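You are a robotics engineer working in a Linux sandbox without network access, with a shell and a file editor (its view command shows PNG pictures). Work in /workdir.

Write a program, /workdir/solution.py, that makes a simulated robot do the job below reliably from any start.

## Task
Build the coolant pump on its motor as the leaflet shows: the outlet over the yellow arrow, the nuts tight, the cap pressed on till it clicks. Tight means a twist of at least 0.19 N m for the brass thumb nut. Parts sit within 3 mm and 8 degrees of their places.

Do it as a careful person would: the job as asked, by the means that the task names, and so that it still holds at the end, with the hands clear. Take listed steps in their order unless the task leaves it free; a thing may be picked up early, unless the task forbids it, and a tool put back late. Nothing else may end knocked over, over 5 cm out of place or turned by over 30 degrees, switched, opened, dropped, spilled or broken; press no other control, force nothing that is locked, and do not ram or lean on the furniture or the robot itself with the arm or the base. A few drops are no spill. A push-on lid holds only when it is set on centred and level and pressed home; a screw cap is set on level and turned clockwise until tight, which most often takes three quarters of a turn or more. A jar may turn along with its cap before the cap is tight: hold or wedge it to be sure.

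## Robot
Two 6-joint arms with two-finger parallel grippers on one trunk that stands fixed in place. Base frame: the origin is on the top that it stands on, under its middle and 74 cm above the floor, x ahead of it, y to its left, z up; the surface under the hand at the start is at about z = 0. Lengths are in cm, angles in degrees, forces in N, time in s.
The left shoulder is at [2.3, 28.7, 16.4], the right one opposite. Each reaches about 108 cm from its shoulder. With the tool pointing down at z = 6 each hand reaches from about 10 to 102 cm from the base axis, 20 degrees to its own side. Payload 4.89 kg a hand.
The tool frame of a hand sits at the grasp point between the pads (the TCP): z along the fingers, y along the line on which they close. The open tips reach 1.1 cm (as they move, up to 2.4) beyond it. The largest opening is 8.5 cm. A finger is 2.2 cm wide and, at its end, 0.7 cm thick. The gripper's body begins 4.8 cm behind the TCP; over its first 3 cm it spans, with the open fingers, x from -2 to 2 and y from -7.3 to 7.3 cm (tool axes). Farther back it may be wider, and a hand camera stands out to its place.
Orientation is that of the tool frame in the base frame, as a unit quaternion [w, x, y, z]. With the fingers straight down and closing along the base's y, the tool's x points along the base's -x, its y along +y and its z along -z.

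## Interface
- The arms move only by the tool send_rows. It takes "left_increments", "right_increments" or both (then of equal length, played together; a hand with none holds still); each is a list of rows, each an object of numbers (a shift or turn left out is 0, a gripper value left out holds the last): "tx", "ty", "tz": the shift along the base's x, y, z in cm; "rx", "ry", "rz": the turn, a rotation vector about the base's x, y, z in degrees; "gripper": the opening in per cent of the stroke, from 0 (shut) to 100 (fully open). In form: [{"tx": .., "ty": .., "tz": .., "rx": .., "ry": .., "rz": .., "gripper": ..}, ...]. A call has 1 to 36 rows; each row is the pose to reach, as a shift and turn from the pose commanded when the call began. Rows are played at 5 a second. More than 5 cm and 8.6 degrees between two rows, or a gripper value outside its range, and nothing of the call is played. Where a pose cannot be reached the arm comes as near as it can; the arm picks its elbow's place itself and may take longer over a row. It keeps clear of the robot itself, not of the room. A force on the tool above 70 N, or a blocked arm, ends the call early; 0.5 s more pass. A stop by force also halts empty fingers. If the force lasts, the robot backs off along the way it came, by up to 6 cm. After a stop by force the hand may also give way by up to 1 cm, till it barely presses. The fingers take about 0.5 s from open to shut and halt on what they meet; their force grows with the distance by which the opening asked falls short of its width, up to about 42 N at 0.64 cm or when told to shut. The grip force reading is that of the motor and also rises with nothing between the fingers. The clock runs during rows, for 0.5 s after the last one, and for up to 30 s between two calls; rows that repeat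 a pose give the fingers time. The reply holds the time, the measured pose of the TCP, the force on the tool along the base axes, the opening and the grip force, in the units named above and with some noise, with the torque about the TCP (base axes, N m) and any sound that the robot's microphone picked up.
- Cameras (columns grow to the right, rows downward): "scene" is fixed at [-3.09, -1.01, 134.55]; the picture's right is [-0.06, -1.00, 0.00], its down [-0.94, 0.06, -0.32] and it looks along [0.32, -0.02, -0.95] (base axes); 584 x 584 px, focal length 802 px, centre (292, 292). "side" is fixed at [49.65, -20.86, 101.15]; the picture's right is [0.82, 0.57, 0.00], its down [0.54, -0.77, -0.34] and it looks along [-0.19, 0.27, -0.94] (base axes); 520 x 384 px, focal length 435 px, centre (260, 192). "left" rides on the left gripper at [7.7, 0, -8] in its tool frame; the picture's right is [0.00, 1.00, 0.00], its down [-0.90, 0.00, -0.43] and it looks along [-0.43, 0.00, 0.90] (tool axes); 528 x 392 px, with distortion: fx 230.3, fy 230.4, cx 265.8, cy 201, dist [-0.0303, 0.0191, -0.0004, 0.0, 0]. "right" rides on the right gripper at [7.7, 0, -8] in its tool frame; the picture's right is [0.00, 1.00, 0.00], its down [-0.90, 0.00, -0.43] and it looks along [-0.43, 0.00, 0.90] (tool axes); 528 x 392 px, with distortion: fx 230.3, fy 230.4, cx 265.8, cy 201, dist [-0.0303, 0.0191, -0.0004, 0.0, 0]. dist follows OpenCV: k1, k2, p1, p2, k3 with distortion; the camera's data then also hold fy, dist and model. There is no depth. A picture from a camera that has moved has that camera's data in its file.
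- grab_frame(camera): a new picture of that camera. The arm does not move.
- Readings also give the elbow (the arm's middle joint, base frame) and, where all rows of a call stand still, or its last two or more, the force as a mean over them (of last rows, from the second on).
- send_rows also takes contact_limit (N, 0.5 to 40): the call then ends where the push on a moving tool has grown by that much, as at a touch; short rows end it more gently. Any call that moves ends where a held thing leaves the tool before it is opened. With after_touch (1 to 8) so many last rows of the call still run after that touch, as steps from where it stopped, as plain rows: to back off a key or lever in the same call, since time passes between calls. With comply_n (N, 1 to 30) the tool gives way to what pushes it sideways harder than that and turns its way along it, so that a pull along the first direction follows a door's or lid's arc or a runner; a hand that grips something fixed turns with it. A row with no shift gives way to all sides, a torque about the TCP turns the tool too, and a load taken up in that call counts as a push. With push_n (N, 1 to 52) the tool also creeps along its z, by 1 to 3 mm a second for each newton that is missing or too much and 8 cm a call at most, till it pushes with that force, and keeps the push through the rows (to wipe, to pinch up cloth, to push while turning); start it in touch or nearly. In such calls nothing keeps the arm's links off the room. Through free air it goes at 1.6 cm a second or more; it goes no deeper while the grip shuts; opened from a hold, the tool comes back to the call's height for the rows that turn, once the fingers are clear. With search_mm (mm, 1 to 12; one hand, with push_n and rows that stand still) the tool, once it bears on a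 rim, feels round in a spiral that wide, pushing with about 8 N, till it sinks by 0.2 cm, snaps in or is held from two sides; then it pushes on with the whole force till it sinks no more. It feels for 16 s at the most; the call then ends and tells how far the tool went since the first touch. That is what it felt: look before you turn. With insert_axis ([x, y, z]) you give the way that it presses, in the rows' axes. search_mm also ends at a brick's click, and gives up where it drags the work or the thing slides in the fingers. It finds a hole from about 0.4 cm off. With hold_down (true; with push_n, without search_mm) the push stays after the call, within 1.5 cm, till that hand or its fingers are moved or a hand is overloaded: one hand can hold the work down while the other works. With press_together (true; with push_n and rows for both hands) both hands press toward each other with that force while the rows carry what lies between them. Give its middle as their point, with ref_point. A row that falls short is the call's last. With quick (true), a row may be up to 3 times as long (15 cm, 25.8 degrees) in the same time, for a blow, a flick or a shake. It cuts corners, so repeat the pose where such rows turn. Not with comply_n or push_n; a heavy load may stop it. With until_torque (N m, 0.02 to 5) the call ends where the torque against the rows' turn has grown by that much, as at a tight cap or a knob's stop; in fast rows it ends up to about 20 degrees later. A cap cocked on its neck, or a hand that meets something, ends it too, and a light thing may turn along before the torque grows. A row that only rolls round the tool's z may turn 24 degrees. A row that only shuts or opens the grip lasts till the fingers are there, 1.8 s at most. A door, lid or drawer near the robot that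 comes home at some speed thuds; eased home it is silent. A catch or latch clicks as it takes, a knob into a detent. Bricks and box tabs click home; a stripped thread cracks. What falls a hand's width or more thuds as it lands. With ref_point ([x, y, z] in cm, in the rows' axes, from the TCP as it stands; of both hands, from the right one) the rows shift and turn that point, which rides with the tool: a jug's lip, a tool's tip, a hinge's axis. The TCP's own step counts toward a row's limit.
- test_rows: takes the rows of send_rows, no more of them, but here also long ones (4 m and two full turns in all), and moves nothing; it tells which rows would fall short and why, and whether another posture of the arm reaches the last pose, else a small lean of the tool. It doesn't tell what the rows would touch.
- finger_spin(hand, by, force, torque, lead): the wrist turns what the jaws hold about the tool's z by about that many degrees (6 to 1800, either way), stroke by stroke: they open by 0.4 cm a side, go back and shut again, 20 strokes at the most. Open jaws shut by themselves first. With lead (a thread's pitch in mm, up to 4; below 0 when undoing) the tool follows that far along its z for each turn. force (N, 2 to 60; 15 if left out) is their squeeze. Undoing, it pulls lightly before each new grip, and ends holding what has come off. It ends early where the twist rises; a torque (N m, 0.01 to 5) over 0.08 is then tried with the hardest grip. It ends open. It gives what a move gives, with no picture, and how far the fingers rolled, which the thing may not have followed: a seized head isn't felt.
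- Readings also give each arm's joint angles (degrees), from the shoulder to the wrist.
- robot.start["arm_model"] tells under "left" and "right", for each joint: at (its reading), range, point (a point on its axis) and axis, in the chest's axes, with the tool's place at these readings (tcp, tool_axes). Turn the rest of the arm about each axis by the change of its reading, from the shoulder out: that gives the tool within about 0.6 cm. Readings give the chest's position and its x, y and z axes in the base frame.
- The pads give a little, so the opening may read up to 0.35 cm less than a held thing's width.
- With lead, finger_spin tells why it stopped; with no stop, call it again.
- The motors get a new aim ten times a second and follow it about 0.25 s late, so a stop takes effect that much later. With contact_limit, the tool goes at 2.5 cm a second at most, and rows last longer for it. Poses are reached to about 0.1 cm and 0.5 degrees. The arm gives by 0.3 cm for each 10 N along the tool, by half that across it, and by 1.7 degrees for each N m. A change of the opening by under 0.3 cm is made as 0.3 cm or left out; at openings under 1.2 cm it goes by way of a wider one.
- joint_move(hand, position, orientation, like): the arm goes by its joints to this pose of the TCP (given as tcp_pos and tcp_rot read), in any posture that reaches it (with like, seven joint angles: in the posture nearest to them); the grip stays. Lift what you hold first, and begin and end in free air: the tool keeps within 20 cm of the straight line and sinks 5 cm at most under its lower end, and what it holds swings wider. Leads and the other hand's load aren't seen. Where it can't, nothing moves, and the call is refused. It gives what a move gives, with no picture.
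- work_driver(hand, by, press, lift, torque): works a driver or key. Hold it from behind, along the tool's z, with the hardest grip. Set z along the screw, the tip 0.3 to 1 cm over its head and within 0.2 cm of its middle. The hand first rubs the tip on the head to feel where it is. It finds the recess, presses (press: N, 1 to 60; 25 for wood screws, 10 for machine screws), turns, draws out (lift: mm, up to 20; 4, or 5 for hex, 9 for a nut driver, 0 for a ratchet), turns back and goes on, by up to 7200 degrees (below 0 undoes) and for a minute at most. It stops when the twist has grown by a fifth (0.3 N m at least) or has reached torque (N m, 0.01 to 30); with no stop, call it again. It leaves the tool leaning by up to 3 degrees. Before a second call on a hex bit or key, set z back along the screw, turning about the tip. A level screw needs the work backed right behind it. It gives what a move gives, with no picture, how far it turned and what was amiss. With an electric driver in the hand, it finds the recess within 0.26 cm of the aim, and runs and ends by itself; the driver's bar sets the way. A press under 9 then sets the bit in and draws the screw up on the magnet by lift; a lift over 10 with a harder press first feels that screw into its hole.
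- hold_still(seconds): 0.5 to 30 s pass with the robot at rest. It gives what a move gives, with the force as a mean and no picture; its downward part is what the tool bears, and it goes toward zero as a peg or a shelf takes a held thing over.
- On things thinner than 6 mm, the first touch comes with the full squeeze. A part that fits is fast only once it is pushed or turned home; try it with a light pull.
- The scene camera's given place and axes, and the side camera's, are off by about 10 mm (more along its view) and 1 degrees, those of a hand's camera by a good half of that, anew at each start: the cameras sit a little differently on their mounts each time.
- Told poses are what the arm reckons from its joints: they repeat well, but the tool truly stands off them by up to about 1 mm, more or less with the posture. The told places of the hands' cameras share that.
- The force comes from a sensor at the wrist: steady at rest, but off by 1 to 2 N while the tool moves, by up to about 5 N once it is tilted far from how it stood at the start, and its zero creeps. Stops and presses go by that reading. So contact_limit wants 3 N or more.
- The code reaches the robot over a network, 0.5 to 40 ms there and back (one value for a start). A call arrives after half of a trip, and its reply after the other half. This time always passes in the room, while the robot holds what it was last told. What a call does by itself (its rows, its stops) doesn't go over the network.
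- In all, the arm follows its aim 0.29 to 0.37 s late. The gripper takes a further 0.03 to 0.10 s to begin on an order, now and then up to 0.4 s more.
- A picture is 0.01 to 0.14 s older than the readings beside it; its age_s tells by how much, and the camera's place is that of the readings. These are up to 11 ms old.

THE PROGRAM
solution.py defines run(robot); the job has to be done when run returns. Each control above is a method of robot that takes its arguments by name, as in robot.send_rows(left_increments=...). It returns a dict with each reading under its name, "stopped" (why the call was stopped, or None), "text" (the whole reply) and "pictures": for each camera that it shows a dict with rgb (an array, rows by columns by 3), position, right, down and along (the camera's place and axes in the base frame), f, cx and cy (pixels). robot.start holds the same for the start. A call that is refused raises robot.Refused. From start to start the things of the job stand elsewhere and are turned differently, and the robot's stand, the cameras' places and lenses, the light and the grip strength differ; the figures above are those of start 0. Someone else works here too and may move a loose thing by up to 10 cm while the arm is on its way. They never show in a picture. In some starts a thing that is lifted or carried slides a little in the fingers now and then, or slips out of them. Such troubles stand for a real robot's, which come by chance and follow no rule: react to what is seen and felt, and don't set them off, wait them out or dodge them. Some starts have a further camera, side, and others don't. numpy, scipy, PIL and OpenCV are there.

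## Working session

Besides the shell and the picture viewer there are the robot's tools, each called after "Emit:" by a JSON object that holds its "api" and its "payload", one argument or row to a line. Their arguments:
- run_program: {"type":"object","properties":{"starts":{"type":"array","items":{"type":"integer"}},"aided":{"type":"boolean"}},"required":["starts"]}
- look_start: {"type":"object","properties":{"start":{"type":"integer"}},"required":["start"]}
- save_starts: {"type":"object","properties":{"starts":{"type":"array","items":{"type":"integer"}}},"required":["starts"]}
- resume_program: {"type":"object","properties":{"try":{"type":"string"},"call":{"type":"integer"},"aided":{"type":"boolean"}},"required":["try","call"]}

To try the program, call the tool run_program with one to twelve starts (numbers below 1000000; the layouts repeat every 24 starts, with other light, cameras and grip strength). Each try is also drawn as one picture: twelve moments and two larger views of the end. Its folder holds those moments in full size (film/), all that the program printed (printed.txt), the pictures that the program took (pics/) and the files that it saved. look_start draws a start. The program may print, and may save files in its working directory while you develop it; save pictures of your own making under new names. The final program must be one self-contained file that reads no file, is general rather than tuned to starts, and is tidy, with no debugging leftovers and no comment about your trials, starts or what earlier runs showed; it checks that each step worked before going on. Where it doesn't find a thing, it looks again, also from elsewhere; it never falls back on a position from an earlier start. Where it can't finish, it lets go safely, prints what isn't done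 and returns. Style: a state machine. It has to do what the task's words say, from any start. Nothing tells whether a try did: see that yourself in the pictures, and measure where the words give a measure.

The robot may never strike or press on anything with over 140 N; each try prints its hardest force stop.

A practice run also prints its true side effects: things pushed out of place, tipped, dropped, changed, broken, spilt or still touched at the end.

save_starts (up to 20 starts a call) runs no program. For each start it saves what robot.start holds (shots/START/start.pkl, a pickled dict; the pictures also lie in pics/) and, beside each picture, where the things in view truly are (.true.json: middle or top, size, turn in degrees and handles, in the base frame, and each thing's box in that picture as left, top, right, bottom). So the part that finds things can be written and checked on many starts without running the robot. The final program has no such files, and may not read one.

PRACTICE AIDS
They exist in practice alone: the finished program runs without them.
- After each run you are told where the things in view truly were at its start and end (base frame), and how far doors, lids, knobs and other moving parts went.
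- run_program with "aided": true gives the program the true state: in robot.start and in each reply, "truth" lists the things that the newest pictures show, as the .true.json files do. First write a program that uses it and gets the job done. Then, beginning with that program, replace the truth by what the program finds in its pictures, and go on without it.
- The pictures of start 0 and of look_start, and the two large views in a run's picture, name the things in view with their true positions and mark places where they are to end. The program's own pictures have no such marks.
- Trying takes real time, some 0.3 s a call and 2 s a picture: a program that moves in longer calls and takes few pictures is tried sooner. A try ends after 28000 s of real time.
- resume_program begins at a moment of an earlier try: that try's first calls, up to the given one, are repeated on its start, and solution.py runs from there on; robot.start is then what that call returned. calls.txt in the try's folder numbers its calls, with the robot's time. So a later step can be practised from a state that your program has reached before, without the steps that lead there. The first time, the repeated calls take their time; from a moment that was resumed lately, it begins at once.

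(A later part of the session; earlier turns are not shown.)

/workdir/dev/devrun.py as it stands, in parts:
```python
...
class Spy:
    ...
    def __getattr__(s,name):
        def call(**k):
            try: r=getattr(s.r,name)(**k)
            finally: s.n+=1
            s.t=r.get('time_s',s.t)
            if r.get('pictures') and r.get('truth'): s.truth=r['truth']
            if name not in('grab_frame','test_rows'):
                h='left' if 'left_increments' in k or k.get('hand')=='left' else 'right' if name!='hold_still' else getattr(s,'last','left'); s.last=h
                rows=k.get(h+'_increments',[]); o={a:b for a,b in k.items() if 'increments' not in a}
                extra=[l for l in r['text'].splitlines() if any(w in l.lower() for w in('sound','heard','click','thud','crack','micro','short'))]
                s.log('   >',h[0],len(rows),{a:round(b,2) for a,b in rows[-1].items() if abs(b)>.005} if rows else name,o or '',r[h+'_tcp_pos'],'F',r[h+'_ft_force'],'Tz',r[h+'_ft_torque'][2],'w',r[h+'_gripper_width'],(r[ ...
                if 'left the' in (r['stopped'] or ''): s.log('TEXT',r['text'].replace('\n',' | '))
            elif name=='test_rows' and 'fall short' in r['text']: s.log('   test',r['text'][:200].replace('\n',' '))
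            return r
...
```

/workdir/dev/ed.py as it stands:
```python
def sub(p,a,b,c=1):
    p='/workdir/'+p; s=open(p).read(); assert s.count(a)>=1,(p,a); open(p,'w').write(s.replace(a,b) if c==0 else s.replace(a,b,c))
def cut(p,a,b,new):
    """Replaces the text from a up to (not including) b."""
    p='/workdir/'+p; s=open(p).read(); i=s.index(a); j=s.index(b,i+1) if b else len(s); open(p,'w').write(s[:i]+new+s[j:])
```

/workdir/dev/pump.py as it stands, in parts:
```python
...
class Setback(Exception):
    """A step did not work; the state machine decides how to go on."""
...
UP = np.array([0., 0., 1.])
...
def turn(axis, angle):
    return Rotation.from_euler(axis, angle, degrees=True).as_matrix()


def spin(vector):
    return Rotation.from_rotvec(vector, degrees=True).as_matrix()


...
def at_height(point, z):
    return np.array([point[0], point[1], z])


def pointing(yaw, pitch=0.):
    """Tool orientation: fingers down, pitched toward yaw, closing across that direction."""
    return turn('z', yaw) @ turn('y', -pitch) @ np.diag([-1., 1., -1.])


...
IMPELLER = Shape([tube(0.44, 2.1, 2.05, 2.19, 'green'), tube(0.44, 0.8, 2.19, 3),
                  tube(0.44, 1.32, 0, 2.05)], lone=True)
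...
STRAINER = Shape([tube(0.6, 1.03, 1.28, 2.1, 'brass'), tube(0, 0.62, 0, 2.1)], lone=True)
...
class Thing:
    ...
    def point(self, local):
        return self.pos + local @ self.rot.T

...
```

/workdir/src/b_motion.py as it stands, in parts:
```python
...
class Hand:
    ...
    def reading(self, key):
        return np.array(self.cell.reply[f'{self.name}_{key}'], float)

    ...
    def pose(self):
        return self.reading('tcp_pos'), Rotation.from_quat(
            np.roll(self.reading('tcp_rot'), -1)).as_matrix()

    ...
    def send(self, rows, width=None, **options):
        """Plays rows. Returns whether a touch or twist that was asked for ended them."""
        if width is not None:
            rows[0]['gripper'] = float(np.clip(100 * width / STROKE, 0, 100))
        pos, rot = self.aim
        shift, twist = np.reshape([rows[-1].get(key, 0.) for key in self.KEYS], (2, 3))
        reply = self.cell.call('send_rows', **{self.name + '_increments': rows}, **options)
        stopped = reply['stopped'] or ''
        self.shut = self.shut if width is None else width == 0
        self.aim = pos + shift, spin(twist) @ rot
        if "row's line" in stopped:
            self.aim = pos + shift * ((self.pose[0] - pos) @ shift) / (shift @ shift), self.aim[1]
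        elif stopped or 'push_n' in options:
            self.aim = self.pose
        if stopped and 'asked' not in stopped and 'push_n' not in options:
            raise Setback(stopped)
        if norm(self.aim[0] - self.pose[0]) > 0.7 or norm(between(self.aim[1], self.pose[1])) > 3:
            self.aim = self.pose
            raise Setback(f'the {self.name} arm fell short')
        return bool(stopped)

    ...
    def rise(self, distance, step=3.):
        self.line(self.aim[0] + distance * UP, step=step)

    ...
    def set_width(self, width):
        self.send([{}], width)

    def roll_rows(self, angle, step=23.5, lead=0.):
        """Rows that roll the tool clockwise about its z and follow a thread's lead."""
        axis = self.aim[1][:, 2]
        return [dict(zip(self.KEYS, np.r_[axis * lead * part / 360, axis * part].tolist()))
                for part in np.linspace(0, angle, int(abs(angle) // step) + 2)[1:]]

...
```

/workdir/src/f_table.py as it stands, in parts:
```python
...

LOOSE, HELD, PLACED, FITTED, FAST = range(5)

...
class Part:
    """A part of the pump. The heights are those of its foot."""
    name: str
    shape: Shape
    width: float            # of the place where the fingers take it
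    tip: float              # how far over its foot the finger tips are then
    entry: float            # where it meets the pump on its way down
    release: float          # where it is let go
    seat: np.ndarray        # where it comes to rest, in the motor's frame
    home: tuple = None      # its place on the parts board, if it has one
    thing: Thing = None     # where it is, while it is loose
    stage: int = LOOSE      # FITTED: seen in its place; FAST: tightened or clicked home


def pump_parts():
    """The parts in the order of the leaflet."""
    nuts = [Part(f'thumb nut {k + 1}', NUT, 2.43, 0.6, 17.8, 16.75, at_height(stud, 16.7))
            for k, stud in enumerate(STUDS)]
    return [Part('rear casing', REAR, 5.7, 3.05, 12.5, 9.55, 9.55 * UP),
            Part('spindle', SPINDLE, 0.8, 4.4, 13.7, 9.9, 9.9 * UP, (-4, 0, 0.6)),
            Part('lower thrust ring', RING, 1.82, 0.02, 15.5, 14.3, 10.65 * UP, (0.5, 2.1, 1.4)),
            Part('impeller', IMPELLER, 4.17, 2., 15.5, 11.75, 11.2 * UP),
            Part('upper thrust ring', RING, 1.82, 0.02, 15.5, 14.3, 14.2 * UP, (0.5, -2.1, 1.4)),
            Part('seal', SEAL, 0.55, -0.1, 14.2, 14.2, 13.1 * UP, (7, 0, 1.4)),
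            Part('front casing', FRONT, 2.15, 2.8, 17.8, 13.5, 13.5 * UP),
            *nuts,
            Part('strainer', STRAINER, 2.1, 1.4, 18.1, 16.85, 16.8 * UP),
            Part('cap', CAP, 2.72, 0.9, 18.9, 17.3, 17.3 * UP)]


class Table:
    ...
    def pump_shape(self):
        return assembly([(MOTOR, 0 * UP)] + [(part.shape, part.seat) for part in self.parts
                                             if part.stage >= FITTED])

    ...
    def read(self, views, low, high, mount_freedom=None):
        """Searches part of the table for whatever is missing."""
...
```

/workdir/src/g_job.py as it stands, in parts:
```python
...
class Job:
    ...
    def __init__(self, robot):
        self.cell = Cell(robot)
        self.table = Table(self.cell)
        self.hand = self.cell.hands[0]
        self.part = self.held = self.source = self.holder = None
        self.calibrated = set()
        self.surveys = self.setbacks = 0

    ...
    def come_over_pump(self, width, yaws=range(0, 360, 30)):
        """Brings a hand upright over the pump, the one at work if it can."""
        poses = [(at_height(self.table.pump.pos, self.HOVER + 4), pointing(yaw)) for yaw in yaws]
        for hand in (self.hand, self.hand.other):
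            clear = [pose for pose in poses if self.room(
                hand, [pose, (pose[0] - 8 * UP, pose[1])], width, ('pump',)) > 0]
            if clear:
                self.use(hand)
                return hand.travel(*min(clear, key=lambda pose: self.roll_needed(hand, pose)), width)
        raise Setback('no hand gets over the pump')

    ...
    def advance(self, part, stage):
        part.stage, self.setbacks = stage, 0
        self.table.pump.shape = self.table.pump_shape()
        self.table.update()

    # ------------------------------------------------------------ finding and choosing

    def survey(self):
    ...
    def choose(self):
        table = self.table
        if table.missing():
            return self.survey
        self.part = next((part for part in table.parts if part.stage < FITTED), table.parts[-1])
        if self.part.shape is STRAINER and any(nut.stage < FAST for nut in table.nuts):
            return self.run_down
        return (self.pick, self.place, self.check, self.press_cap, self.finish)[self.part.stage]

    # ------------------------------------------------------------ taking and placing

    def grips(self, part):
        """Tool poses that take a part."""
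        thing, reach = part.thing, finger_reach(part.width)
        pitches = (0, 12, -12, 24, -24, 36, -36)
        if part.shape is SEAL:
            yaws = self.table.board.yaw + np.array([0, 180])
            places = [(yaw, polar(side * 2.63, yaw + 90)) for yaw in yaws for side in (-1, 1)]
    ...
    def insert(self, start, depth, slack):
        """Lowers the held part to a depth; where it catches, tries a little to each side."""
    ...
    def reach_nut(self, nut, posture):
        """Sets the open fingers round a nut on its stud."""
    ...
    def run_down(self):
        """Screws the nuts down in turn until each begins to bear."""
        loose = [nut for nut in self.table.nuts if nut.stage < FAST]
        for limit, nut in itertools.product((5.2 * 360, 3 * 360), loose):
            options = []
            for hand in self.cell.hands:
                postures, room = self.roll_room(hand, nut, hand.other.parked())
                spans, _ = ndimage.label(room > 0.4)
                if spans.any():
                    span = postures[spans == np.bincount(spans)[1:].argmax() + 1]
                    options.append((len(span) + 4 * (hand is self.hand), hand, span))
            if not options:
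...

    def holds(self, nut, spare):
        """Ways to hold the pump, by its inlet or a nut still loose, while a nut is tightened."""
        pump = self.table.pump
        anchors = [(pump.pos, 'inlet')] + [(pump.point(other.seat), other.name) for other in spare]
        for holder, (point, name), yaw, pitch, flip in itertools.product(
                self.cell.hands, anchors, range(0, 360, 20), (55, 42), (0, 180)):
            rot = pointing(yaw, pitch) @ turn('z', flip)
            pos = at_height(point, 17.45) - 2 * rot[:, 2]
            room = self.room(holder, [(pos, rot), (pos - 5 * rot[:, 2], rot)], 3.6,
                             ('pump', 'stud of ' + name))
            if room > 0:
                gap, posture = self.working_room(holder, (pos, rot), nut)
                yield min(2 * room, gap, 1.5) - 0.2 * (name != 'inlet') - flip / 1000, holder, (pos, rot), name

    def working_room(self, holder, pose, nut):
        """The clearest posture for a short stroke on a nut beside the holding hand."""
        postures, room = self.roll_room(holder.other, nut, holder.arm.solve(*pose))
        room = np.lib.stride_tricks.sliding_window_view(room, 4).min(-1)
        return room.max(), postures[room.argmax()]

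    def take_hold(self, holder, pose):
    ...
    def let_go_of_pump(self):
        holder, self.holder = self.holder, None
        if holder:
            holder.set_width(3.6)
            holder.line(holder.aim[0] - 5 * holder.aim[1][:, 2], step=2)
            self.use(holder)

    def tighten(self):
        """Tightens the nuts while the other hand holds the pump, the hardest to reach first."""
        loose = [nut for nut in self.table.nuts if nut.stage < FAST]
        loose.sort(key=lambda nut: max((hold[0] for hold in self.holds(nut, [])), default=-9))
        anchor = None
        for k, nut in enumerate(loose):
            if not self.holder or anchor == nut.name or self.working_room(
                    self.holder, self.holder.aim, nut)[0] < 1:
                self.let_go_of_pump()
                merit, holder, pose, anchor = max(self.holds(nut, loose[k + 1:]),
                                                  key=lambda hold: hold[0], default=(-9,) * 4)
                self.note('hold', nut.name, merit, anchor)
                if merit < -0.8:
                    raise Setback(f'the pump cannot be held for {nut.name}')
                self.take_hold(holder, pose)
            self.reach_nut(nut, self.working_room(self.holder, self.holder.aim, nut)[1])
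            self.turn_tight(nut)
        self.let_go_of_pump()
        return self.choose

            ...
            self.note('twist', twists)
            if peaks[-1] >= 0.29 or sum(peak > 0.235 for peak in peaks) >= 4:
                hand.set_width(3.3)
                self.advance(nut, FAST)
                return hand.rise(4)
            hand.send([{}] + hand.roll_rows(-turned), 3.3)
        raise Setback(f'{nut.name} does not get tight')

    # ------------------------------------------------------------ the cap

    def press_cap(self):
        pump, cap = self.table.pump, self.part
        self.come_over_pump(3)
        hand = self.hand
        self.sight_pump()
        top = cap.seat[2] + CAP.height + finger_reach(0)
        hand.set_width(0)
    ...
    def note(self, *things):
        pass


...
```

```bash
cd /workdir; for s in 2 5 7 9 11 12; do echo start $s; awk '/STATE tighten/{f=1} /STATE pick/{f=0} f' runs/027_start$s/log.txt | grep "note hold\|fit PUMP" | sed -e 's/.*note hold/HOLD/' -e 's/.*true \(.*\) z.*yaw \(.*\) tilt.*/\1 \2/' | head -14 | tr '\n' ';'; echo; done; grep -h "fit PUMP" runs/028_start2/log.txt | cut -c1-200
```

```text
start 2
HOLD thumb nut 1 1.30 thumb nut 2;19.11 8.05 9;19.12 8.06 10;19.12 8.06 10;19.12 8.06 10;19.11 8.15 9;19.11 8.15 9;19.11 8.15 9;19.11 8.15 9;19.11 8.15 9;HOLD thumb nut 1 1.30 thumb nut 2;19.11 8.15 9;19.11 8.05 9;19.12 8.16 10;
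start 5

start 7
HOLD thumb nut 2 1.30 thumb nut 3;19.86 -9.45 200;19.86 -9.45 200;HOLD thumb nut 3 1.30 thumb nut 1;19.77 -9.54 199;19.77 -9.54 199;HOLD thumb nut 1 0.23 inlet;19.68 -9.53 198;19.68 -9.53 198;
start 9
HOLD thumb nut 3 1.30 thumb nut 2;33.35 20.45 -150;33.35 20.45 -150;33.35 20.45 -150;HOLD thumb nut 2 0.23 inlet;33.35 20.45 -150;33.35 20.45 -150;
start 11
HOLD thumb nut 2 1.30 thumb nut 3;43.87 -21.24 -50;43.88 -21.24 -49;HOLD thumb nut 3 1.30 thumb nut 1;43.88 -21.24 -49;43.88 -21.24 -49;HOLD thumb nut 1 0.23 inlet;43.87 -21.24 -50;43.87 -21.24 -50;
start 12
HOLD thumb nut 3 1.30 thumb nut 2;30.77 -10.81 -1;30.77 -10.81 -1;HOLD thumb nut 2 1.30 thumb nut 1;30.77 -10.81 -1;30.77 -10.81 -1;HOLD thumb nut 1 0.23 inlet;30.77 -10.81 -1;30.77 -10.81 -1;
 396  566.2   fit PUMP 1v q 0.47 [19.12 8.15 0.00] moved [0.08 -0.03 0.00] yaw 9.28 tilt 0.00 true 19.11 8.05 z[0.0, 17.8] yaw 9 tilt 0
 405  578.6   fit PUMP 1v q 0.57 [19.05 8.15 0.00] moved [-0.07 0.00 0.00] yaw 9.76 tilt 0.00 true 19.11 8.05 z[0.0, 17.8] yaw 9 tilt 0
```

```bash
cd /workdir; cp -r src tmp/src_028; cat > tmp/e.py <<'EOF'
exec(open('/workdir/dev/ed.py').read())
sub('src/b_motion.py',"""        self.aim = pos + shift, spin(twist) @ rot
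        if "row's line" in stopped:""","""        self.aim = pos + shift, spin(twist) @ rot
        if 'torque' in stopped:
            self.cell.call('hold_still', seconds=0.5)
        if "row's line" in stopped:""")
sub('src/f_table.py','LOOSE, HELD, PLACED, FITTED, FAST = range(5)','LOOSE, HELD, PLACED, FITTED, SNUG, FAST = range(6)')
sub('src/f_table.py',"""    stage: int = LOOSE      # FITTED: seen in its place; FAST: tightened or clicked home
""","""    stage: int = LOOSE      # FITTED: seen in its place; SNUG: run down; FAST: tight or clicked home
    rounds: int = 0         # how often it has been tightened
""")
sub('src/f_table.py',"Part('impeller', IMPELLER, 4.17, 2., 15.5, 11.75, 11.2 * UP)","Part('impeller', IMPELLER, 4.17, 1.6, 15.5, 12.15, 11.2 * UP)")
sub('src/g_job.py','(pose[0] - 8 * UP, pose[1])','(pose[0] - 4 * UP, pose[1])')
sub('src/g_job.py',"self.part = self.held = self.source = self.holder = None","self.part = self.held = self.source = self.holder = self.anchor = None")
sub('src/g_job.py',"self.surveys = self.setbacks = 0","self.surveys = self.setbacks = self.slips = 0")
cut('src/g_job.py',"        if self.part.shape is STRAINER and any","    # ------------------------------------------------------------ taking","""        least = min(nut.stage for nut in table.nuts)
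        if self.part.shape is STRAINER and least < FAST:
            return self.run_down if least < SNUG else self.tighten
        return {LOOSE: self.pick, HELD: self.place, PLACED: self.check, FITTED: self.press_cap,
                FAST: self.finish}[self.part.stage]

""")
sub('src/g_job.py',"""        loose = [nut for nut in self.table.nuts if nut.stage < FAST]
        for limit, nut in""","""        loose = [nut for nut in self.table.nuts if nut.stage < SNUG]
        for limit, nut in""")
sub('src/g_job.py',"""            self.table.pump.shape = self.table.pump_shape()
        return self.tighten
""","""            self.table.pump.shape = self.table.pump_shape()
        for nut in loose:
            self.advance(nut, SNUG)
        return self.choose
""")
cut('src/g_job.py',"    def holds(self","    def working_room",'''    def holds(self, nut):
        """Ways to hold the pump, by another nut or by its inlet, while a nut is tightened."""
        pump = self.table.pump
        others = [other for other in self.table.nuts if other is not nut]
        for holder, anchor, yaw, pitch, flip in itertools.product(
                self.cell.hands, others + [None], range(0, 360, 20), (55, 42), (0, 180)):
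            rot = pointing(yaw, pitch) @ turn('z', flip)
            pos = at_height(pump.point(anchor.seat) if anchor else pump.pos, 17.45) - 2 * rot[:, 2]
            room = self.room(holder, [(pos, rot), (pos - 5 * rot[:, 2], rot)], 3.6,
                             ('pump', anchor and 'stud of ' + anchor.name))
            if room > 0:
                merit = min(2 * room, self.working_room(holder, (pos, rot), nut)[0], 1.5)
                serves_more = merit > 1 and any(self.working_room(holder, (pos, rot), other)[0] > 1
                                                for other in others if other is not anchor)
                yield merit + 0.3 * serves_more - flip / 1000, holder, (pos, rot), anchor

''')
cut('src/g_job.py',"    def tighten(self):","    # ------------------------------------------------------------ the cap",'''    def hold_serves(self, nut):
        return bool(self.holder and nut is not self.anchor
                    and self.working_room(self.holder, self.holder.aim, nut)[0] > 1)

    def tighten(self):
        """Tightens the next nut while the other hand holds the pump.

        A nut that goes further down eases the others, so these are then tried again.
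        """
        nuts = self.table.nuts
        nut = min((nut for nut in nuts if nut.stage < FAST),
                  key=lambda nut: (nut.rounds, not self.hold_serves(nut)))
        if not self.hold_serves(nut):
            self.let_go_of_pump()
            merit, holder, pose, self.anchor = max(self.holds(nut), key=lambda hold: hold[0],
                                                   default=(-np.inf,) * 4)
            self.note('hold', nut.name, merit, self.anchor and self.anchor.name)
            if merit < -0.8:
                raise Setback(f'the pump cannot be held for {nut.name}')
            self.take_hold(holder, pose)
        self.reach_nut(nut, self.working_room(self.holder, self.holder.aim, nut)[1])
        strokes = self.turn_tight(nut)
        self.note('tight', nut.name, strokes, self.slips)
        if (strokes > 1 or not nut.rounds) and nut.rounds < 3:
            for other in nuts:
                other.stage = SNUG
        nut.rounds += 1
        self.advance(nut, FAST)
        if all(nut.stage == FAST for nut in nuts):
            self.let_go_of_pump()
        return self.choose

    def turn_tight(self, nut):
        """Turns till the twist is well over the 0.19 N m of a tight nut. Returns the strokes.

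        Weak fingers slip over the knurl sooner, so less is asked of them.
        """
        hand = self.hand
        for stroke in range(1, 21):
            hand.set_width(0)
            if abs(hand.width - nut.width) > 0.2:
                raise Setback(f'{nut.name} is not between the fingers')
            twist = np.clip(0.0115 * hand.reading('grasp_force'), 0.22, 0.32) - 0.01 * self.slips
            if hand.send(hand.roll_rows(38, step=5), until_torque=max(twist, 0.205)):
                hand.send(hand.roll_rows(6))
                hand.set_width(3.3)
                hand.rise(4)
                return stroke
            self.slips += stroke > 7
            hand.send([{}] + hand.roll_rows(-38), 3.3)
        raise Setback(f'{nut.name} does not get tight')

''')
sub('dev/devrun.py',"'w',r[h+'_gripper_width'],","'w',r[h+'_gripper_width'],'g',r[h+'_grasp_force'],")
EOF
python3 tmp/e.py; sh dev/build.sh; python3 -c "
import sys; sys.path.insert(0,'dev'); import pump"
cat > solution.py <<'EOF'
import sys; sys.path.insert(0,'/workdir/dev')
import devrun
def run(robot): devrun.run(robot)
EOF
```

```text
(no output)
```

Emit:
{"api": "run_program", "payload": {
  "starts": [1,4,10,13,14,15,16,21],
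  "aided": true
}}

```text
start 1: the program ran to its end; ended at 940 s after 726 calls; force stops 0; side effects: none; picture: runs/029_start1/film.png
truly, at the start (base frame, cm): pump motor middle [23.5, 12.5, 8.9], turned -93.0 degrees; white rear casing middle [22.5, 31.5, 2.1], turned 32.0 degrees; ceramic spindle middle [40.9, 38.3, 3.4], turned -87.0 degrees; carbon thrust ring middle [39.1, 33.7, 1.7], turned -87.0 degrees; carbon thrust ring middle [43.3, 33.9, 1.7], turned -87.0 degrees; green impeller middle [20.4, 45.6, 1.5], turned 177.0 degrees; red casing seal middle [41.4, 27.3, 1.6], turned -87.0 degrees; black front casing middle [23.2, -17.9, 2.3], turned 113.0 degrees; brass inlet strainer middle [51.4, 22.5, 1.1], turned 172.0 degrees; brass thumb nut middle [31.7, 20.2, 0.8], turned 177.0 degrees; brass thumb nut middle [40.8, -20.6, 0.8], turned -53.0 degrees; brass thumb nut middle [24.2, 1.1, 0.8], turned 121.0 degrees; orange inlet cap middle [39.7, 2.0, 0.9], turned 56.0 degrees; pump leaflet middle [69.6, 7.0, 13.3], turned -94.0 degrees; pump parts board middle [41.1, 34.3, 1.1], turned -87.0 degrees
truly, at the end (base frame, cm): 
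Setback: stopped in row 5 (right hand): the held thing left the tool; the commanded pose is now the measured one.
Setback: the strainer is not gripped as planned.
Setback: the strainer is not gripped as planned.
Setback: the strainer is not where it was.
Setback: the strainer is not between the fingers.
Setback: the strainer is not between the fingers.
Setback: the strainer is not gripped as planned.
Setback: the strainer is not between the fingers.
Setback: the strainer is not between the fingers.
Not done: the strainer is not fitted.
Not done: the cap is not fitted.

start 4: the program ran to its end; ended at 998 s after 760 calls; force stops 0; side effects: none; picture: runs/029_start4/film.png
truly, at the start (base frame, cm): pump motor middle [34.4, -21.9, 8.9], turned 14.0 degrees; white rear casing middle [22.5, -9.2, 2.1], turned 67.0 degrees; ceramic spindle middle [14.1, 13.2, 3.4], turned -29.0 degrees; carbon thrust ring middle [17.0, 9.3, 1.7], turned -29.0 degrees; carbon thrust ring middle [19.1, 13.0, 1.7], turned -29.0 degrees; green impeller middle [-5.1, 11.3, 1.5], turned -2.0 degrees; red casing seal middle [23.7, 7.9, 1.6], turned -29.0 degrees; black front casing middle [13.8, -29.3, 2.3], turned 56.0 degrees; brass inlet strainer middle [30.0, -1.7, 1.1], turned -178.0 degrees; brass thumb nut middle [49.8, -42.7, 0.8], turned 159.0 degrees; brass thumb nut middle [8.9, -10.5, 0.8], turned -47.0 degrees; brass thumb nut middle [45.3, -13.0, 0.8], turned 64.0 degrees; orange inlet cap middle [59.2, -35.4, 0.9], turned -56.0 degrees; pump leaflet middle [55.3, 2.1, 13.3], turned -42.0 degrees
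truly, at the end (base frame, cm): pump motor middle [34.6, -21.9, 8.9], turned 10.0 degrees; white rear casing middle [35.3, -22.3, 11.5], turned 2.0 degrees; ceramic spindle middle [35.3, -22.2, 12.7], turned -86.0 degrees; carbon thrust ring middle [35.3, -22.2, 14.4], turned -66.0 degrees; carbon thrust ring middle [35.3, -22.3, 10.9], turned -134.0 degrees; green impeller middle [35.3, -22.2, 12.7], turned 37.0 degrees; red casing seal middle [35.3, -22.3, 13.3], turned -5.0 degrees; black front casing middle [35.7, -21.1, 15.8], turned 10.0 degrees; brass inlet strainer middle [35.3, -22.4, 17.7], turned 117.0 degrees; brass thumb nut middle [39.5, -23.8, 16.8], turned 175.0 degrees; brass thumb nut middle [31.9, -25.2, 16.8], turned -49.0 degrees; brass thumb nut middle [34.5, -17.9, 16.8], turned -7.0 degrees; orange inlet cap middle [35.3, -22.3, 18.2], turned -136.0 degrees; pump leaflet middle [55.3, 2.1, 13.3], turned -42.0 degrees; pump parts board middle [17.6, 11.3, 1.1], turned -29.0 degrees
Setback: the right arm fell short.
Setback: the right arm fell short.
Setback: the right arm fell short.
Setback: the right arm fell short.
Setback: the right arm fell short.
Setback: the right arm fell short.
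Setback: the right arm fell short.
Setback: the right arm fell short.
Setback: the right arm fell short.
Not done: the cap is not made fast.

start 10: the program ran to its end; ended at 964 s after 720 calls; force stops 0; side effects: none; picture: runs/029_start10/film.png
truly, at the start (base frame, cm): pump motor middle [24.5, 25.9, 8.9], turned 88.0 degrees; white rear casing middle [12.6, 17.0, 2.1], turned 92.0 degrees; ceramic spindle middle [35.0, 43.0, 3.4], turned -90.0 degrees; carbon thrust ring middle [33.0, 38.5, 1.7], turned -90.0 degrees; carbon thrust ring middle [37.2, 38.5, 1.7], turned -90.0 degrees; green impeller middle [24.7, 12.8, 1.5], turned 166.0 degrees; red casing seal middle [35.0, 32.0, 1.6], turned -90.0 degrees; black front casing middle [19.1, -2.4, 2.3], turned -177.0 degrees; brass inlet strainer middle [41.2, 24.4, 1.1], turned 10.0 degrees; brass thumb nut middle [27.7, -1.8, 0.8], turned 93.0 degrees; brass thumb nut middle [28.6, 5.5, 0.8], turned -123.0 degrees; brass thumb nut middle [44.9, 1.2, 0.8], turned -49.0 degrees; orange inlet cap middle [30.8, -10.5, 0.9], turned -16.0 degrees; pump parts board middle [35.0, 39.0, 1.1], turned -90.0 degrees; pump leaflet middle [60.6, 27.4, 13.3], turned -85.0 degrees
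truly, at the end (base frame, cm): pump motor middle [24.5, 26.0, 8.9], turned 87.0 degrees; white rear casing middle [24.9, 26.6, 11.5], turned 73.0 degrees; carbon thrust ring middle [24.8, 26.6, 10.9], turned -175.0 degrees; green impeller middle [24.9, 26.6, 12.7], turned -139.0 degrees; red casing seal middle [24.9, 26.5, 13.3], turned -94.0 degrees; black front casing middle [23.9, 27.2, 15.8], turned 87.0 degrees; brass inlet strainer middle [24.9, 26.5, 17.7], turned 22.0 degrees; brass thumb nut middle [27.0, 22.5, 16.8], turned 102.0 degrees; brass thumb nut middle [27.5, 30.3, 16.8], turned -114.0 degrees; brass thumb nut middle [20.5, 26.8, 16.8], turned -55.0 degrees; orange inlet cap middle [24.9, 26.5, 18.2], turned -78.0 degrees; pump parts board middle [35.0, 39.0, 1.1], turned -90.0 degrees; pump leaflet middle [60.6, 27.4, 13.3], turned -85.0 degrees
Setback: the right arm fell short.
Setback: the right arm fell short.
Setback: the right arm fell short.
Setback: the right arm fell short.
Setback: the right arm fell short.
Setback: the right arm fell short.
Setback: the right arm fell short.
Setback: the right arm fell short.
Setback: the right arm fell short.
Not done: the cap is not made fast.

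start 13: the program ran to its end; ended at 983 s after 731 calls; force stops 0; side effects: none; picture: runs/029_start13/film.png
truly, at the start (base frame, cm): pump motor middle [21.7, 12.1, 8.9], turned -32.0 degrees; white rear casing middle [43.9, 29.0, 2.1], turned -146.0 degrees; ceramic spindle middle [30.1, 35.8, 3.4], turned -91.0 degrees; carbon thrust ring middle [28.0, 31.4, 1.7], turned -91.0 degrees; carbon thrust ring middle [32.2, 31.3, 1.7], turned -91.0 degrees; green impeller middle [17.7, 32.1, 1.5], turned -3.0 degrees; red casing seal middle [29.8, 24.8, 1.6], turned -91.0 degrees; black front casing middle [22.7, -13.8, 2.3], turned 29.0 degrees; brass inlet strainer middle [34.9, 16.9, 1.1], turned 156.0 degrees; brass thumb nut middle [45.6, 7.9, 0.8], turned 86.0 degrees; brass thumb nut middle [36.0, 0.2, 0.8], turned 50.0 degrees; brass thumb nut middle [38.4, 5.7, 0.8], turned -18.0 degrees; orange inlet cap middle [37.0, -28.2, 0.9], turned 92.0 degrees; pump leaflet middle [62.5, -1.7, 13.3], turned -91.0 degrees; pump parts board middle [30.0, 31.8, 1.1], turned -91.0 degrees
truly, at the end (base frame, cm): pump motor middle [21.8, 11.8, 8.9], turned -36.0 degrees; white rear casing middle [21.9, 11.1, 11.5], turned -137.0 degrees; green impeller middle [21.9, 11.0, 12.7], turned -9.0 degrees; red casing seal middle [21.9, 11.1, 13.3], turned -97.0 degrees; black front casing middle [23.1, 11.7, 15.8], turned -35.0 degrees; brass inlet strainer middle [22.0, 11.2, 17.7], turned 103.0 degrees; brass thumb nut middle [24.6, 14.7, 16.8], turned 60.0 degrees; brass thumb nut middle [23.8, 7.0, 16.8], turned 45.0 degrees; brass thumb nut middle [17.5, 11.5, 16.8], turned -23.0 degrees; orange inlet cap middle [22.0, 11.1, 18.2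], turned 76.0 degrees; pump parts board middle [30.0, 31.8, 1.1], turned -91.0 degrees; pump leaflet middle [62.5, -1.7, 13.3], turned -91.0 degrees
Setback: the left arm fell short.
Setback: the left arm fell short.
Setback: the left arm fell short.
Setback: the left arm fell short.
Setback: the left arm fell short.
Setback: the left arm fell short.
Setback: the left arm fell short.
Setback: the left arm fell short.
Setback: the left arm fell short.
Not done: the cap is not made fast.

start 14: the program ran to its end; ended at 331 s after 318 calls; force stops 0; side effects: none; picture: runs/029_start14/film.png
truly, at the start (base frame, cm): pump motor middle [7.1, -14.6, 8.9], turned 146.0 degrees; white rear casing middle [42.9, -29.9, 2.1], turned 68.0 degrees; ceramic spindle middle [27.7, 15.9, 3.4], turned -102.0 degrees; carbon thrust ring middle [24.9, 11.9, 1.7], turned -102.0 degrees; carbon thrust ring middle [29.0, 11.0, 1.7], turned -102.0 degrees; green impeller middle [27.8, -20.1, 1.5], turned 99.0 degrees; red casing seal middle [25.5, 5.1, 1.6], turned -102.0 degrees; black front casing middle [18.2, -31.8, 2.3], turned 148.0 degrees; brass inlet strainer middle [40.5, 22.8, 1.1], turned -24.0 degrees; brass thumb nut middle [34.8, -15.0, 0.8], turned -44.0 degrees; brass thumb nut middle [35.9, -36.5, 0.8], turned 76.0 degrees; brass thumb nut middle [36.1, -3.3, 0.8], turned -105.0 degrees; orange inlet cap middle [26.8, -44.0, 0.9], turned 166.0 degrees; pump leaflet middle [63.2, -25.0, 13.3], turned -80.0 degrees; pump parts board middle [26.9, 11.9, 1.1], turned -102.0 degrees
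truly, at the end (base frame, cm): pump motor middle [7.1, -14.6, 8.9], turned 146.0 degrees; white rear casing middle [6.9, -13.9, 11.6], turned 64.0 degrees; ceramic spindle middle [6.9, -14.0, 12.7], turned -94.0 degrees; carbon thrust ring middle [24.9, 11.9, 1.7], turned -102.0 degrees; carbon thrust ring middle [6.9, -13.9, 11.0], turned -49.0 degrees; green impeller middle [26.6, -18.7, 1.5], turned -151.0 degrees; red casing seal middle [25.5, 5.1, 1.6], turned -102.0 degrees; black front casing middle [18.2, -31.8, 2.3], turned 148.0 degrees; brass inlet strainer middle [40.5, 22.8, 1.1], turned -24.0 degrees; brass thumb nut middle [34.8, -15.0, 0.8], turned -44.0 degrees; brass thumb nut middle [35.9, -36.5, 0.8], turned 76.0 degrees; brass thumb nut middle [36.1, -3.3, 0.8], turned -105.0 degrees; orange inlet cap middle [26.8, -44.0, 0.9], turned 166.0 degrees; pump parts board middle [26.9, 11.9, 1.1], turned -102.0 degrees; pump leaflet middle [63.2, -25.0, 13.3], turned -80.0 degrees
Setback: stopped in row 6 (right hand): the held thing left the tool; the commanded pose is now the measured one.
Setback: the impeller is not between the fingers.
Setback: the impeller is not between the fingers.
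Setback: the impeller is not between the fingers.
Setback: the impeller is not between the fingers.
Setback: the impeller is not between the fingers.
Setback: the impeller is not between the fingers.
Setback: the impeller is not between the fingers.
Setback: the impeller is not between the fingers.
Not done: the impeller is not fitted.
Not done: the upper thrust ring is not fitted.
Not done: the seal is not fitted.
Not done: the front casing is not fitted.
Not done: the thumb nut 1 is not fitted.
Not done: the thumb nut 2 is not fitted.
Not done: the thumb nut 3 is not fitted.
Not done: the strainer is not fitted.
Not done: the cap is not fitted.

start 15: the program ran to its end; ended at 1017 s after 759 calls; force stops 0; side effects: none; picture: runs/029_start15/film.png
truly, at the start (base frame, cm): pump motor middle [16.7, 4.5, 8.9], turned 85.0 degrees; white rear casing middle [18.1, -8.2, 2.1], turned -28.0 degrees; ceramic spindle middle [36.7, 16.5, 3.4], turned -81.0 degrees; carbon thrust ring middle [35.4, 11.8, 1.7], turned -81.0 degrees; carbon thrust ring middle [39.5, 12.4, 1.7], turned -81.0 degrees; green impeller middle [21.1, 28.6, 1.5], turned 12.0 degrees; red casing seal middle [38.3, 5.7, 1.6], turned -81.0 degrees; black front casing middle [41.2, -9.4, 2.3], turned 33.0 degrees; brass inlet strainer middle [54.7, 32.7, 1.1], turned 43.0 degrees; brass thumb nut middle [30.5, -5.0, 0.8], turned 14.0 degrees; brass thumb nut middle [45.0, -23.2, 0.8], turned -120.0 degrees; brass thumb nut middle [47.6, 10.0, 0.8], turned 104.0 degrees; orange inlet cap middle [35.4, -21.5, 0.9], turned 175.0 degrees; pump leaflet middle [63.0, -11.3, 13.3], turned -86.0 degrees; pump parts board middle [37.3, 12.6, 1.1], turned -81.0 degrees
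truly, at the end (base frame, cm): pump motor middle [16.5, 4.3, 8.9], turned 81.0 degrees; white rear casing middle [17.1, 4.9, 11.5], turned 8.0 degrees; ceramic spindle middle [17.1, 4.8, 12.7], turned -67.0 degrees; carbon thrust ring middle [17.1, 4.8, 14.4], turned -9.0 degrees; carbon thrust ring middle [17.1, 4.9, 10.9], turned 178.0 degrees; red casing seal middle [17.1, 4.9, 13.3], turned -84.0 degrees; black front casing middle [16.1, 5.7, 15.8], turned 81.0 degrees; brass inlet strainer middle [17.1, 4.9, 17.7], turned -28.0 degrees; brass thumb nut middle [19.9, 8.4, 16.8], turned 31.0 degrees; brass thumb nut middle [12.7, 5.5, 16.8], turned -116.0 degrees; brass thumb nut middle [18.8, 0.7, 16.8], turned 94.0 degrees; orange inlet cap middle [17.1, 4.9, 18.2], turned -164.0 degrees; pump parts board middle [37.3, 12.6, 1.1], turned -81.0 degrees
Setback: the left arm fell short.
Setback: the left arm fell short.
Setback: the left arm fell short.
Setback: the left arm fell short.
Setback: the left arm fell short.
Setback: the left arm fell short.
Setback: the left arm fell short.
Setback: the left arm fell short.
Setback: the left arm fell short.
Not done: the cap is not made fast.

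start 16: the program ran to its end; ended at 995 s after 787 calls; force stops 0; side effects: none; picture: runs/029_start16/film.png
truly, at the start (base frame, cm): pump motor middle [25.6, -9.0, 8.9], turned 39.0 degrees; white rear casing middle [8.9, -11.7, 2.1], turned -36.0 degrees; ceramic spindle middle [12.6, 9.3, 3.4], turned -44.0 degrees; carbon thrust ring middle [14.5, 4.8, 1.7], turned -44.0 degrees; carbon thrust ring middle [17.4, 7.8, 1.7], turned -44.0 degrees; green impeller middle [14.5, -5.8, 1.5], turned 178.0 degrees; red casing seal middle [20.6, 1.7, 1.6], turned -44.0 degrees; black front casing middle [34.7, -23.7, 2.3], turned -120.0 degrees; brass inlet strainer middle [27.2, 8.8, 1.1], turned 70.0 degrees; brass thumb nut middle [38.4, -6.6, 0.8], turned -9.0 degrees; brass thumb nut middle [64.8, -21.4, 0.8], turned -50.0 degrees; brass thumb nut middle [35.9, -35.8, 0.8], turned -151.0 degrees; orange inlet cap middle [51.0, -21.0, 0.9], turned -169.0 degrees; pump leaflet middle [52.3, 3.0, 13.3], turned -45.0 degrees; pump parts board middle [15.5, 6.5, 1.1], turned -44.0 degrees
truly, at the end (base frame, cm): pump motor middle [25.6, -9.0, 8.9], turned 34.0 degrees; white rear casing middle [26.4, -9.1, 11.5], turned -10.0 degrees; ceramic spindle middle [26.4, -9.2, 12.7], turned -74.0 degrees; carbon thrust ring middle [26.5, -9.2, 14.4], turned -86.0 degrees; carbon thrust ring middle [26.5, -9.2, 10.9], turned -45.0 degrees; green impeller middle [26.5, -9.2, 12.7], turned 170.0 degrees; red casing seal middle [26.4, -9.2, 13.3], turned -38.0 degrees; black front casing middle [26.4, -7.8, 15.8], turned 34.0 degrees; brass inlet strainer middle [26.5, -9.1, 17.7], turned 46.0 degrees; brass thumb nut middle [30.9,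 -8.8, 16.8], turned -20.0 degrees; brass thumb nut middle [23.9, -5.4, 16.8], turned 106.0 degrees; brass thumb nut middle [24.5, -13.2, 16.8], turned -117.0 degrees; orange inlet cap middle [26.5, -9.1, 18.2], turned -179.0 degrees; pump parts board middle [15.5, 6.6, 1.1], turned -44.0 degrees; pump leaflet middle [52.3, 3.0, 13.3], turned -45.0 degrees
Setback: the rear casing is not between the fingers.
Setback: stopped in row 5 (right hand): the held thing left the tool; the commanded pose is now the measured one.
Setback: the left arm fell short.
Setback: the left arm fell short.
Setback: the left arm fell short.
Setback: the left arm fell short.
Setback: the left arm fell short.
Setback: the left arm fell short.
Setback: the left arm fell short.
Setback: the left arm fell short.
Setback: the left arm fell short.
Not done: the cap is not made fast.

start 21: the program ran to its end; ended at 758 s after 548 calls; force stops 0; side effects: none; picture: runs/029_start21/film.png
truly, at the start (base frame, cm): pump motor middle [20.4, -32.5, 8.9], turned -131.0 degrees; white rear casing middle [41.8, -9.8, 2.1], turned -138.0 degrees; ceramic spindle middle [41.8, 23.7, 3.4], turned -90.0 degrees; carbon thrust ring middle [39.8, 19.2, 1.7], turned -90.0 degrees; carbon thrust ring middle [44.0, 19.2, 1.7], turned -90.0 degrees; green impeller middle [18.2, 24.0, 1.5], turned 155.0 degrees; red casing seal middle [41.8, 12.7, 1.6], turned -90.0 degrees; black front casing middle [15.4, 1.9, 2.3], turned 90.0 degrees; brass inlet strainer middle [26.9, 28.1, 1.1], turned -52.0 degrees; brass thumb nut middle [33.2, 5.8, 0.8], turned -84.0 degrees; brass thumb nut middle [35.7, -27.1, 0.8], turned 132.0 degrees; brass thumb nut middle [34.5, -9.3, 0.8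], turned 103.0 degrees; orange inlet cap middle [27.7, -4.9, 0.9], turned -82.0 degrees; pump leaflet middle [67.7, 0.0, 13.3], turned -96.0 degrees; pump parts board middle [41.8, 19.7, 1.1], turned -90.0 degrees
truly, at the end (base frame, cm): pump motor middle [20.3, -32.5, 8.9], turned -130.0 degrees; white rear casing middle [19.6, -32.7, 11.6], turned -117.0 degrees; ceramic spindle middle [19.6, -32.7, 12.7], turned -145.0 degrees; carbon thrust ring middle [19.6, -32.7, 14.4], turned -145.0 degrees; carbon thrust ring middle [19.6, -32.7, 10.9], turned -156.0 degrees; green impeller middle [19.6, -32.7, 12.7], turned 128.0 degrees; red casing seal middle [19.6, -32.6, 13.3], turned -133.0 degrees; black front casing middle [20.1, -33.9, 15.8], turned -129.0 degrees; brass inlet strainer middle [26.9, 28.1, 1.1], turned -52.0 degrees; brass thumb nut middle [20.3, -28.2, 16.8], turned -113.0 degrees; brass thumb nut middle [23.0, -35.5, 16.8], turned 83.0 degrees; brass thumb nut middle [15.4, -34.2, 16.9], turned 136.0 degrees; orange inlet cap middle [27.7, -4.9, 0.9], turned -82.0 degrees
Setback: the pump cannot be held for thumb nut 3.
Setback: the pump cannot be held for thumb nut 3.
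Setback: the pump cannot be held for thumb nut 3.
Setback: the pump cannot be held for thumb nut 3.
Setback: the pump cannot be held for thumb nut 3.
Setback: the pump cannot be held for thumb nut 3.
Setback: the pump cannot be held for thumb nut 3.
Setback: the pump cannot be held for thumb nut 3.
Setback: the pump cannot be held for thumb nut 3.
Not done: the thumb nut 1 is not made fast.
Not done: the thumb nut 3 is not made fast.
Not done: the strainer is not fitted.
Not done: the cap is not fitted.
```

```bash
cd /workdir; for s in 4 13; do awk '/STATE press_cap/{f=1} f' runs/029_start$s/log.txt | cut -c1-260 | head -22; echo; done; for s in 1 4 10 13 15 16 21; do echo start $s; grep "note hold\|note tight" runs/029_start$s/log.txt | cut -c1-70 | sed -e 's/ *note / /' -e 's/thumb nut /n/g' | awk '{$1="";print}' | tr '\n' ';'; echo; done
```

```text
 621  865.9 STATE press_cap cap right real 2719
 623  867.4    > r 3 {'tx': 0.04, 'ty': 0.07, 'tz': 0.8, 'rx': -0.4, 'ry': 1.46, 'rz': -10.45}  [35.19 -22.28 23.92] F [0.10 -0.20 -0.40] Tz -0.01 w 3.03 g 0.00 
 624  867.4   look right
 624  867.4   fit PUMP 1v q 0.62 [35.24 -22.27 0.00] moved [0.01 0.03 0.00] yaw 39.82 tilt 0.00 true 35.24 -22.33 z[0.0, 17.8] yaw 40 tilt 0
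 625  868.6    > r 1 {}  [35.19 -22.28 23.91] F [0.20 0.00 -0.30] Tz -0.02 w 0.00 g 26.80 
 626  869.4    > r 1 {'tx': 0.01, 'ty': 0.03, 'tz': -1.68}  [35.19 -22.29 22.29] F [-0.10 0.00 0.30] Tz 0.02 w 0.00 g 26.30 
 627  870.2    > r 1 {'tx': 0.05, 'ty': 0.02, 'tz': 0.03}  [35.34 -22.20 22.30] F [-0.20 0.10 0.30] Tz 0.01 w 0.00 g 26.50 
 628  871.0    > r 1 {'tx': -0.1, 'ty': -0.07, 'tz': 0.02}  [35.20 -22.29 22.32] F [-0.20 -0.70 0.10] Tz 0.02 w 0.00 g 26.60 
 629  872.5    > r 4 {'tz': -1.15} {'contact_limit': 6.0} [35.26 -22.26 21.59] F [0.60 -0.20 1.00] Tz 0.01 w 0.00 g 23.00 stopped in row 4 (right hand): the force on the tool changed
 630  874.1    > r 5 {} {'push_n': 15} [35.22 -22.25 21.43] F [-3.20 -0.90 15.90] Tz 0.04 w 0.00 g 22.80  heard: snap
 630  874.1   note time_s: 874.1 | left_tcp_pos: [-7.42, 25.57, 69.85] | left_tcp_rot: [0.001, 0.699, 0.715, 0.0] | left_ft_force: [-0.1, -0.1, -0.3] | left_mean force: [-0.04, -0.04, -0.4] | left_ft_torque: [0.04, -0.01, -0.01] | left_gripper_width: 3.36 | le
 631  875.7    > r 5 {} {'push_n': 25} [35.22 -22.25 21.41] F [-7.20 -1.40 28.00] Tz 0.02 w 0.00 g 23.20 
 631  875.7   note time_s: 875.7 | left_tcp_pos: [-7.43, 25.57, 69.85] | left_tcp_rot: [0.001, 0.699, 0.715, 0.0] | left_ft_force: [-0.1, -0.1, -0.6] | left_mean force: [-0.02, -0.06, -0.43] | left_ft_torque: [0.05, -0.02, -0.01] | left_gripper_width: 3.36 | l
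 632  877.3    > r 5 {} {'push_n': 35} [35.22 -22.25 21.40] F [-5.40 -2.80 36.80] Tz 0.03 w 0.00 g 23.10 
 632  877.3   note time_s: 877.3 | left_tcp_pos: [-7.44, 25.57, 69.84] | left_tcp_rot: [0.001, 0.699, 0.715, 0.0] | left_ft_force: [0.0, 0.1, -0.4] | left_mean force: [-0.03, -0.06, -0.42] | left_ft_torque: [0.01, 0.0, -0.02] | left_gripper_width: 3.36 | left_
 633  878.9    > r 5 {} {'push_n': 45} [35.23 -22.25 21.40] F [-10.10 -2.00 45.60] Tz 0.02 w 0.00 g 22.10 
 633  878.9   note time_s: 878.9 | left_tcp_pos: [-7.45, 25.58, 69.84] | left_tcp_rot: [0.001, 0.699, 0.715, 0.0] | left_ft_force: [0.0, -0.1, -0.4] | left_mean force: [-0.02, -0.06, -0.41] | left_ft_torque: [0.03, 0.0, -0.02] | left_gripper_width: 3.36 | left
 634  880.5    > r 5 {} {'push_n': 52} [35.22 -22.24 21.39] F [-8.30 -3.20 52.10] Tz 0.01 w 0.00 g 23.50 
 634  880.5   note time_s: 880.5 | left_tcp_pos: [-7.45, 25.58, 69.84] | left_tcp_rot: [0.002, 0.699, 0.715, 0.001] | left_ft_force: [-0.2, 0.0, -0.6] | left_mean force: [-0.01, -0.07, -0.43] | left_ft_torque: [0.02, -0.03, -0.01] | left_gripper_width: 3.36 | 
 635  881.3    > r 1 {'tz': 1.0}  [35.21 -22.26 21.41] F [-1.10 0.90 26.60] Tz 0.01 w 0.00 g 22.90 
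 635  881.3 SETBACK the right arm fell short | true 35.30 -22.30 z[17.4, 19.2] yaw -136 tilt 0
 635  881.3 STATE recover cap right real 2779

 591  840.5 STATE press_cap cap left real 2714
 593  841.9    > l 2 {'tx': 0.04, 'ty': -0.07, 'tz': 0.8, 'rx': -0.21, 'ry': 0.63, 'rz': 5.35}  [21.91 11.06 24.03] F [-0.80 -0.40 -0.50] Tz -0.01 w 3.00 g 0.00 
 594  841.9   look left
 594  841.9   fit PUMP 1v q 0.47 [21.90 11.14 0.00] moved [-0.01 -0.02 0.00] yaw -5.45 tilt 0.00 true 21.90 11.07 z[0.0, 17.8] yaw -6 tilt 0
 594  841.9   colour PUMP 0.91
 595  843.3    > l 1 {}  [21.91 11.06 24.03] F [-0.40 -0.30 -0.90] Tz -0.02 w 0.00 g 31.90 
 596  844.2    > l 1 {'tx': -0.01, 'ty': -0.02, 'tz': -1.02}  [21.91 11.07 23.01] F [-0.10 -0.50 0.30] Tz 0.01 w 0.00 g 32.20 
 597  845.1    > l 1 {'tx': -0.01, 'ty': 0.07, 'tz': -0.03}  [21.91 11.08 23.01] F [-0.40 -1.10 0.50] Tz 0.01 w 0.00 g 32.40 
 598  846.0    > l 1 {'tx': -0.01, 'ty': 0.06, 'tz': -0.03}  [21.89 11.17 22.91] F [-0.20 -0.70 -0.10] Tz 0.01 w 0.00 g 32.30 
 599  847.5    > l 4 {'tz': -1.03} {'contact_limit': 6.0} [21.86 11.17 21.95] F [-0.30 -0.50 0.60] Tz 0.01 w 0.00 g 32.30 
 600  849.2    > l 5 {} {'push_n': 15} [21.90 11.16 21.38] F [-2.70 2.00 13.70] Tz 0.00 w 0.00 g 29.90  heard: snap
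 600  849.2   note time_s: 849.2 | left_tcp_pos: [21.9, 11.16, 21.38] | left_tcp_rot: [0.001, 0.001, 1.0, 0.003] | left_ft_force: [-2.7, 2.0, 13.7] | left_mean force: [-1.95, 1.2, 11.04] | left_ft_torque: [0.2, 0.01, 0.0] | left_gripper_width: 0.0 | left_grasp
 601  850.9    > l 5 {} {'push_n': 25} [21.90 11.16 21.37] F [-4.90 3.70 24.70] Tz 0.01 w 0.00 g 29.70 
 601  850.9   note time_s: 850.9 | left_tcp_pos: [21.9, 11.16, 21.37] | left_tcp_rot: [0.001, 0.001, 1.0, 0.002] | left_ft_force: [-4.9, 3.7, 24.7] | left_mean force: [-4.48, 3.54, 23.18] | left_ft_torque: [0.22, 0.05, 0.01] | left_gripper_width: 0.0 | left_gr
 602  852.6    > l 5 {} {'push_n': 35} [21.90 11.16 21.36] F [-5.40 3.30 34.80] Tz 0.02 w 0.00 g 29.30 
 602  852.6   note time_s: 852.6 | left_tcp_pos: [21.9, 11.16, 21.36] | left_tcp_rot: [0.002, 0.001, 1.0, 0.0] | left_ft_force: [-5.4, 3.3, 34.8] | left_mean force: [-5.63, 3.3, 33.25] | left_ft_torque: [0.22, 0.09, 0.02] | left_gripper_width: 0.0 | left_grasp
 603  854.3    > l 5 {} {'push_n': 45} [21.90 11.16 21.35] F [-6.90 3.70 44.30] Tz 0.02 w 0.00 g 29.70 
 603  854.3   note time_s: 854.3 | left_tcp_pos: [21.9, 11.16, 21.35] | left_tcp_rot: [0.002, 0.001, 1.0, 0.0] | left_ft_force: [-6.9, 3.7, 44.3] | left_mean force: [-7.4, 5.2, 43.33] | left_ft_torque: [0.15, 0.16, 0.02] | left_gripper_width: 0.0 | left_grasp_
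 604  856.0    > l 5 {} {'push_n': 52} [21.91 11.15 21.34] F [-7.10 4.10 49.80] Tz 0.02 w 0.00 g 30.30 
 604  856.0   note time_s: 856.0 | left_tcp_pos: [21.91, 11.15, 21.34] | left_tcp_rot: [0.002, 0.001, 1.0, -0.001] | left_ft_force: [-7.1, 4.1, 49.8] | left_mean force: [-7.9, 5.14, 50.79] | left_ft_torque: [0.08, 0.16, 0.02] | left_gripper_width: 0.0 | left_g
 605  856.9    > l 1 {'tz': 1.0}  [21.91 11.16 21.36] F [-4.10 1.40 27.60] Tz 0.01 w 0.00 g 29.90 
 605  856.9 SETBACK the left arm fell short | true 21.90 11.20 z[17.4, 19.2] yaw 75 tilt 0

start 1
 596.6 hold n1 1.80 n3; 625.5 tight n1 1 0; 659.8 tight n2 5 0; 666.0 hold n3 1.80 n1; 711.8 tight n3 3 0; 724.4 tight n2 1 0; 731.7 hold n1 1.80 n3; 766.0 tight n1 1 0;
start 4
 616.6 hold n1 1.80 n2; 643.7 tight n1 1 0; 672.8 tight n3 4 0; 680.4 hold n2 1.80 n1; 737.6 tight n2 6 0; 755.4 tight n3 2 0; 768.9 tight n2 1 0; 775.2 hold n1 1.80 n2; 806.5 tight n1 1 0;
start 10
 597.6 hold n1 1.80 n2; 625.4 tight n1 1 0; 648.7 tight n3 3 0; 655.3 hold n2 1.80 n1; 708.7 tight n2 4 0; 724.0 tight n3 1 0; 731.6 hold n1 1.80 n2; 767.6 tight n1 1 0;
start 13
 581.7 hold n1 1.80 n2; 616.2 tight n1 1 0; 635.5 tight n3 2 0; 642.4 hold n2 1.80 n1; 685.9 tight n2 3 0; 706.4 tight n3 2 0; 721.0 tight n2 1 0; 728.0 hold n1 1.80 n2; 763.2 tight n1 1 0;
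start 15
 611.8 hold n1 1.80 n3; 646.3 tight n1 1 0; 678.1 tight n2 4 0; 684.9 hold n3 1.80 n1; 725.4 tight n3 2 0; 738.0 tight n2 1 0; 744.7 hold n1 1.80 n3; 777.8 tight n1 1 0;
start 16
 634.9 hold n1 1.80 n3; 668.0 tight n1 1 0; 692.5 tight n2 3 0; 698.7 hold n3 1.80 n1; 734.5 tight n3 2 0; 746.9 tight n2 1 0; 754.2 hold n1 1.80 n3; 785.9 tight n1 1 0;
start 21
 597.4 hold n1 1.50 n2; 635.1 tight n1 1 0; 642.8 hold n2 0.76 n1; 690.9 tight n2 4 0; 697.3 hold n3 -1.26 n2; 705.4 hold n3 -1.29 n2; 713.0 hold n3 -1.27 n2; 720.7 hold n3 -1.27 n2; 727.6 hold n3 -1.29 n2; 735.4 hold n3 -1.28 n2; 743.1 hold n3 -1.27 n2; 750.2 hold n3 -1.28 n2; 757.8 hold n3 -1.27 n2;
```

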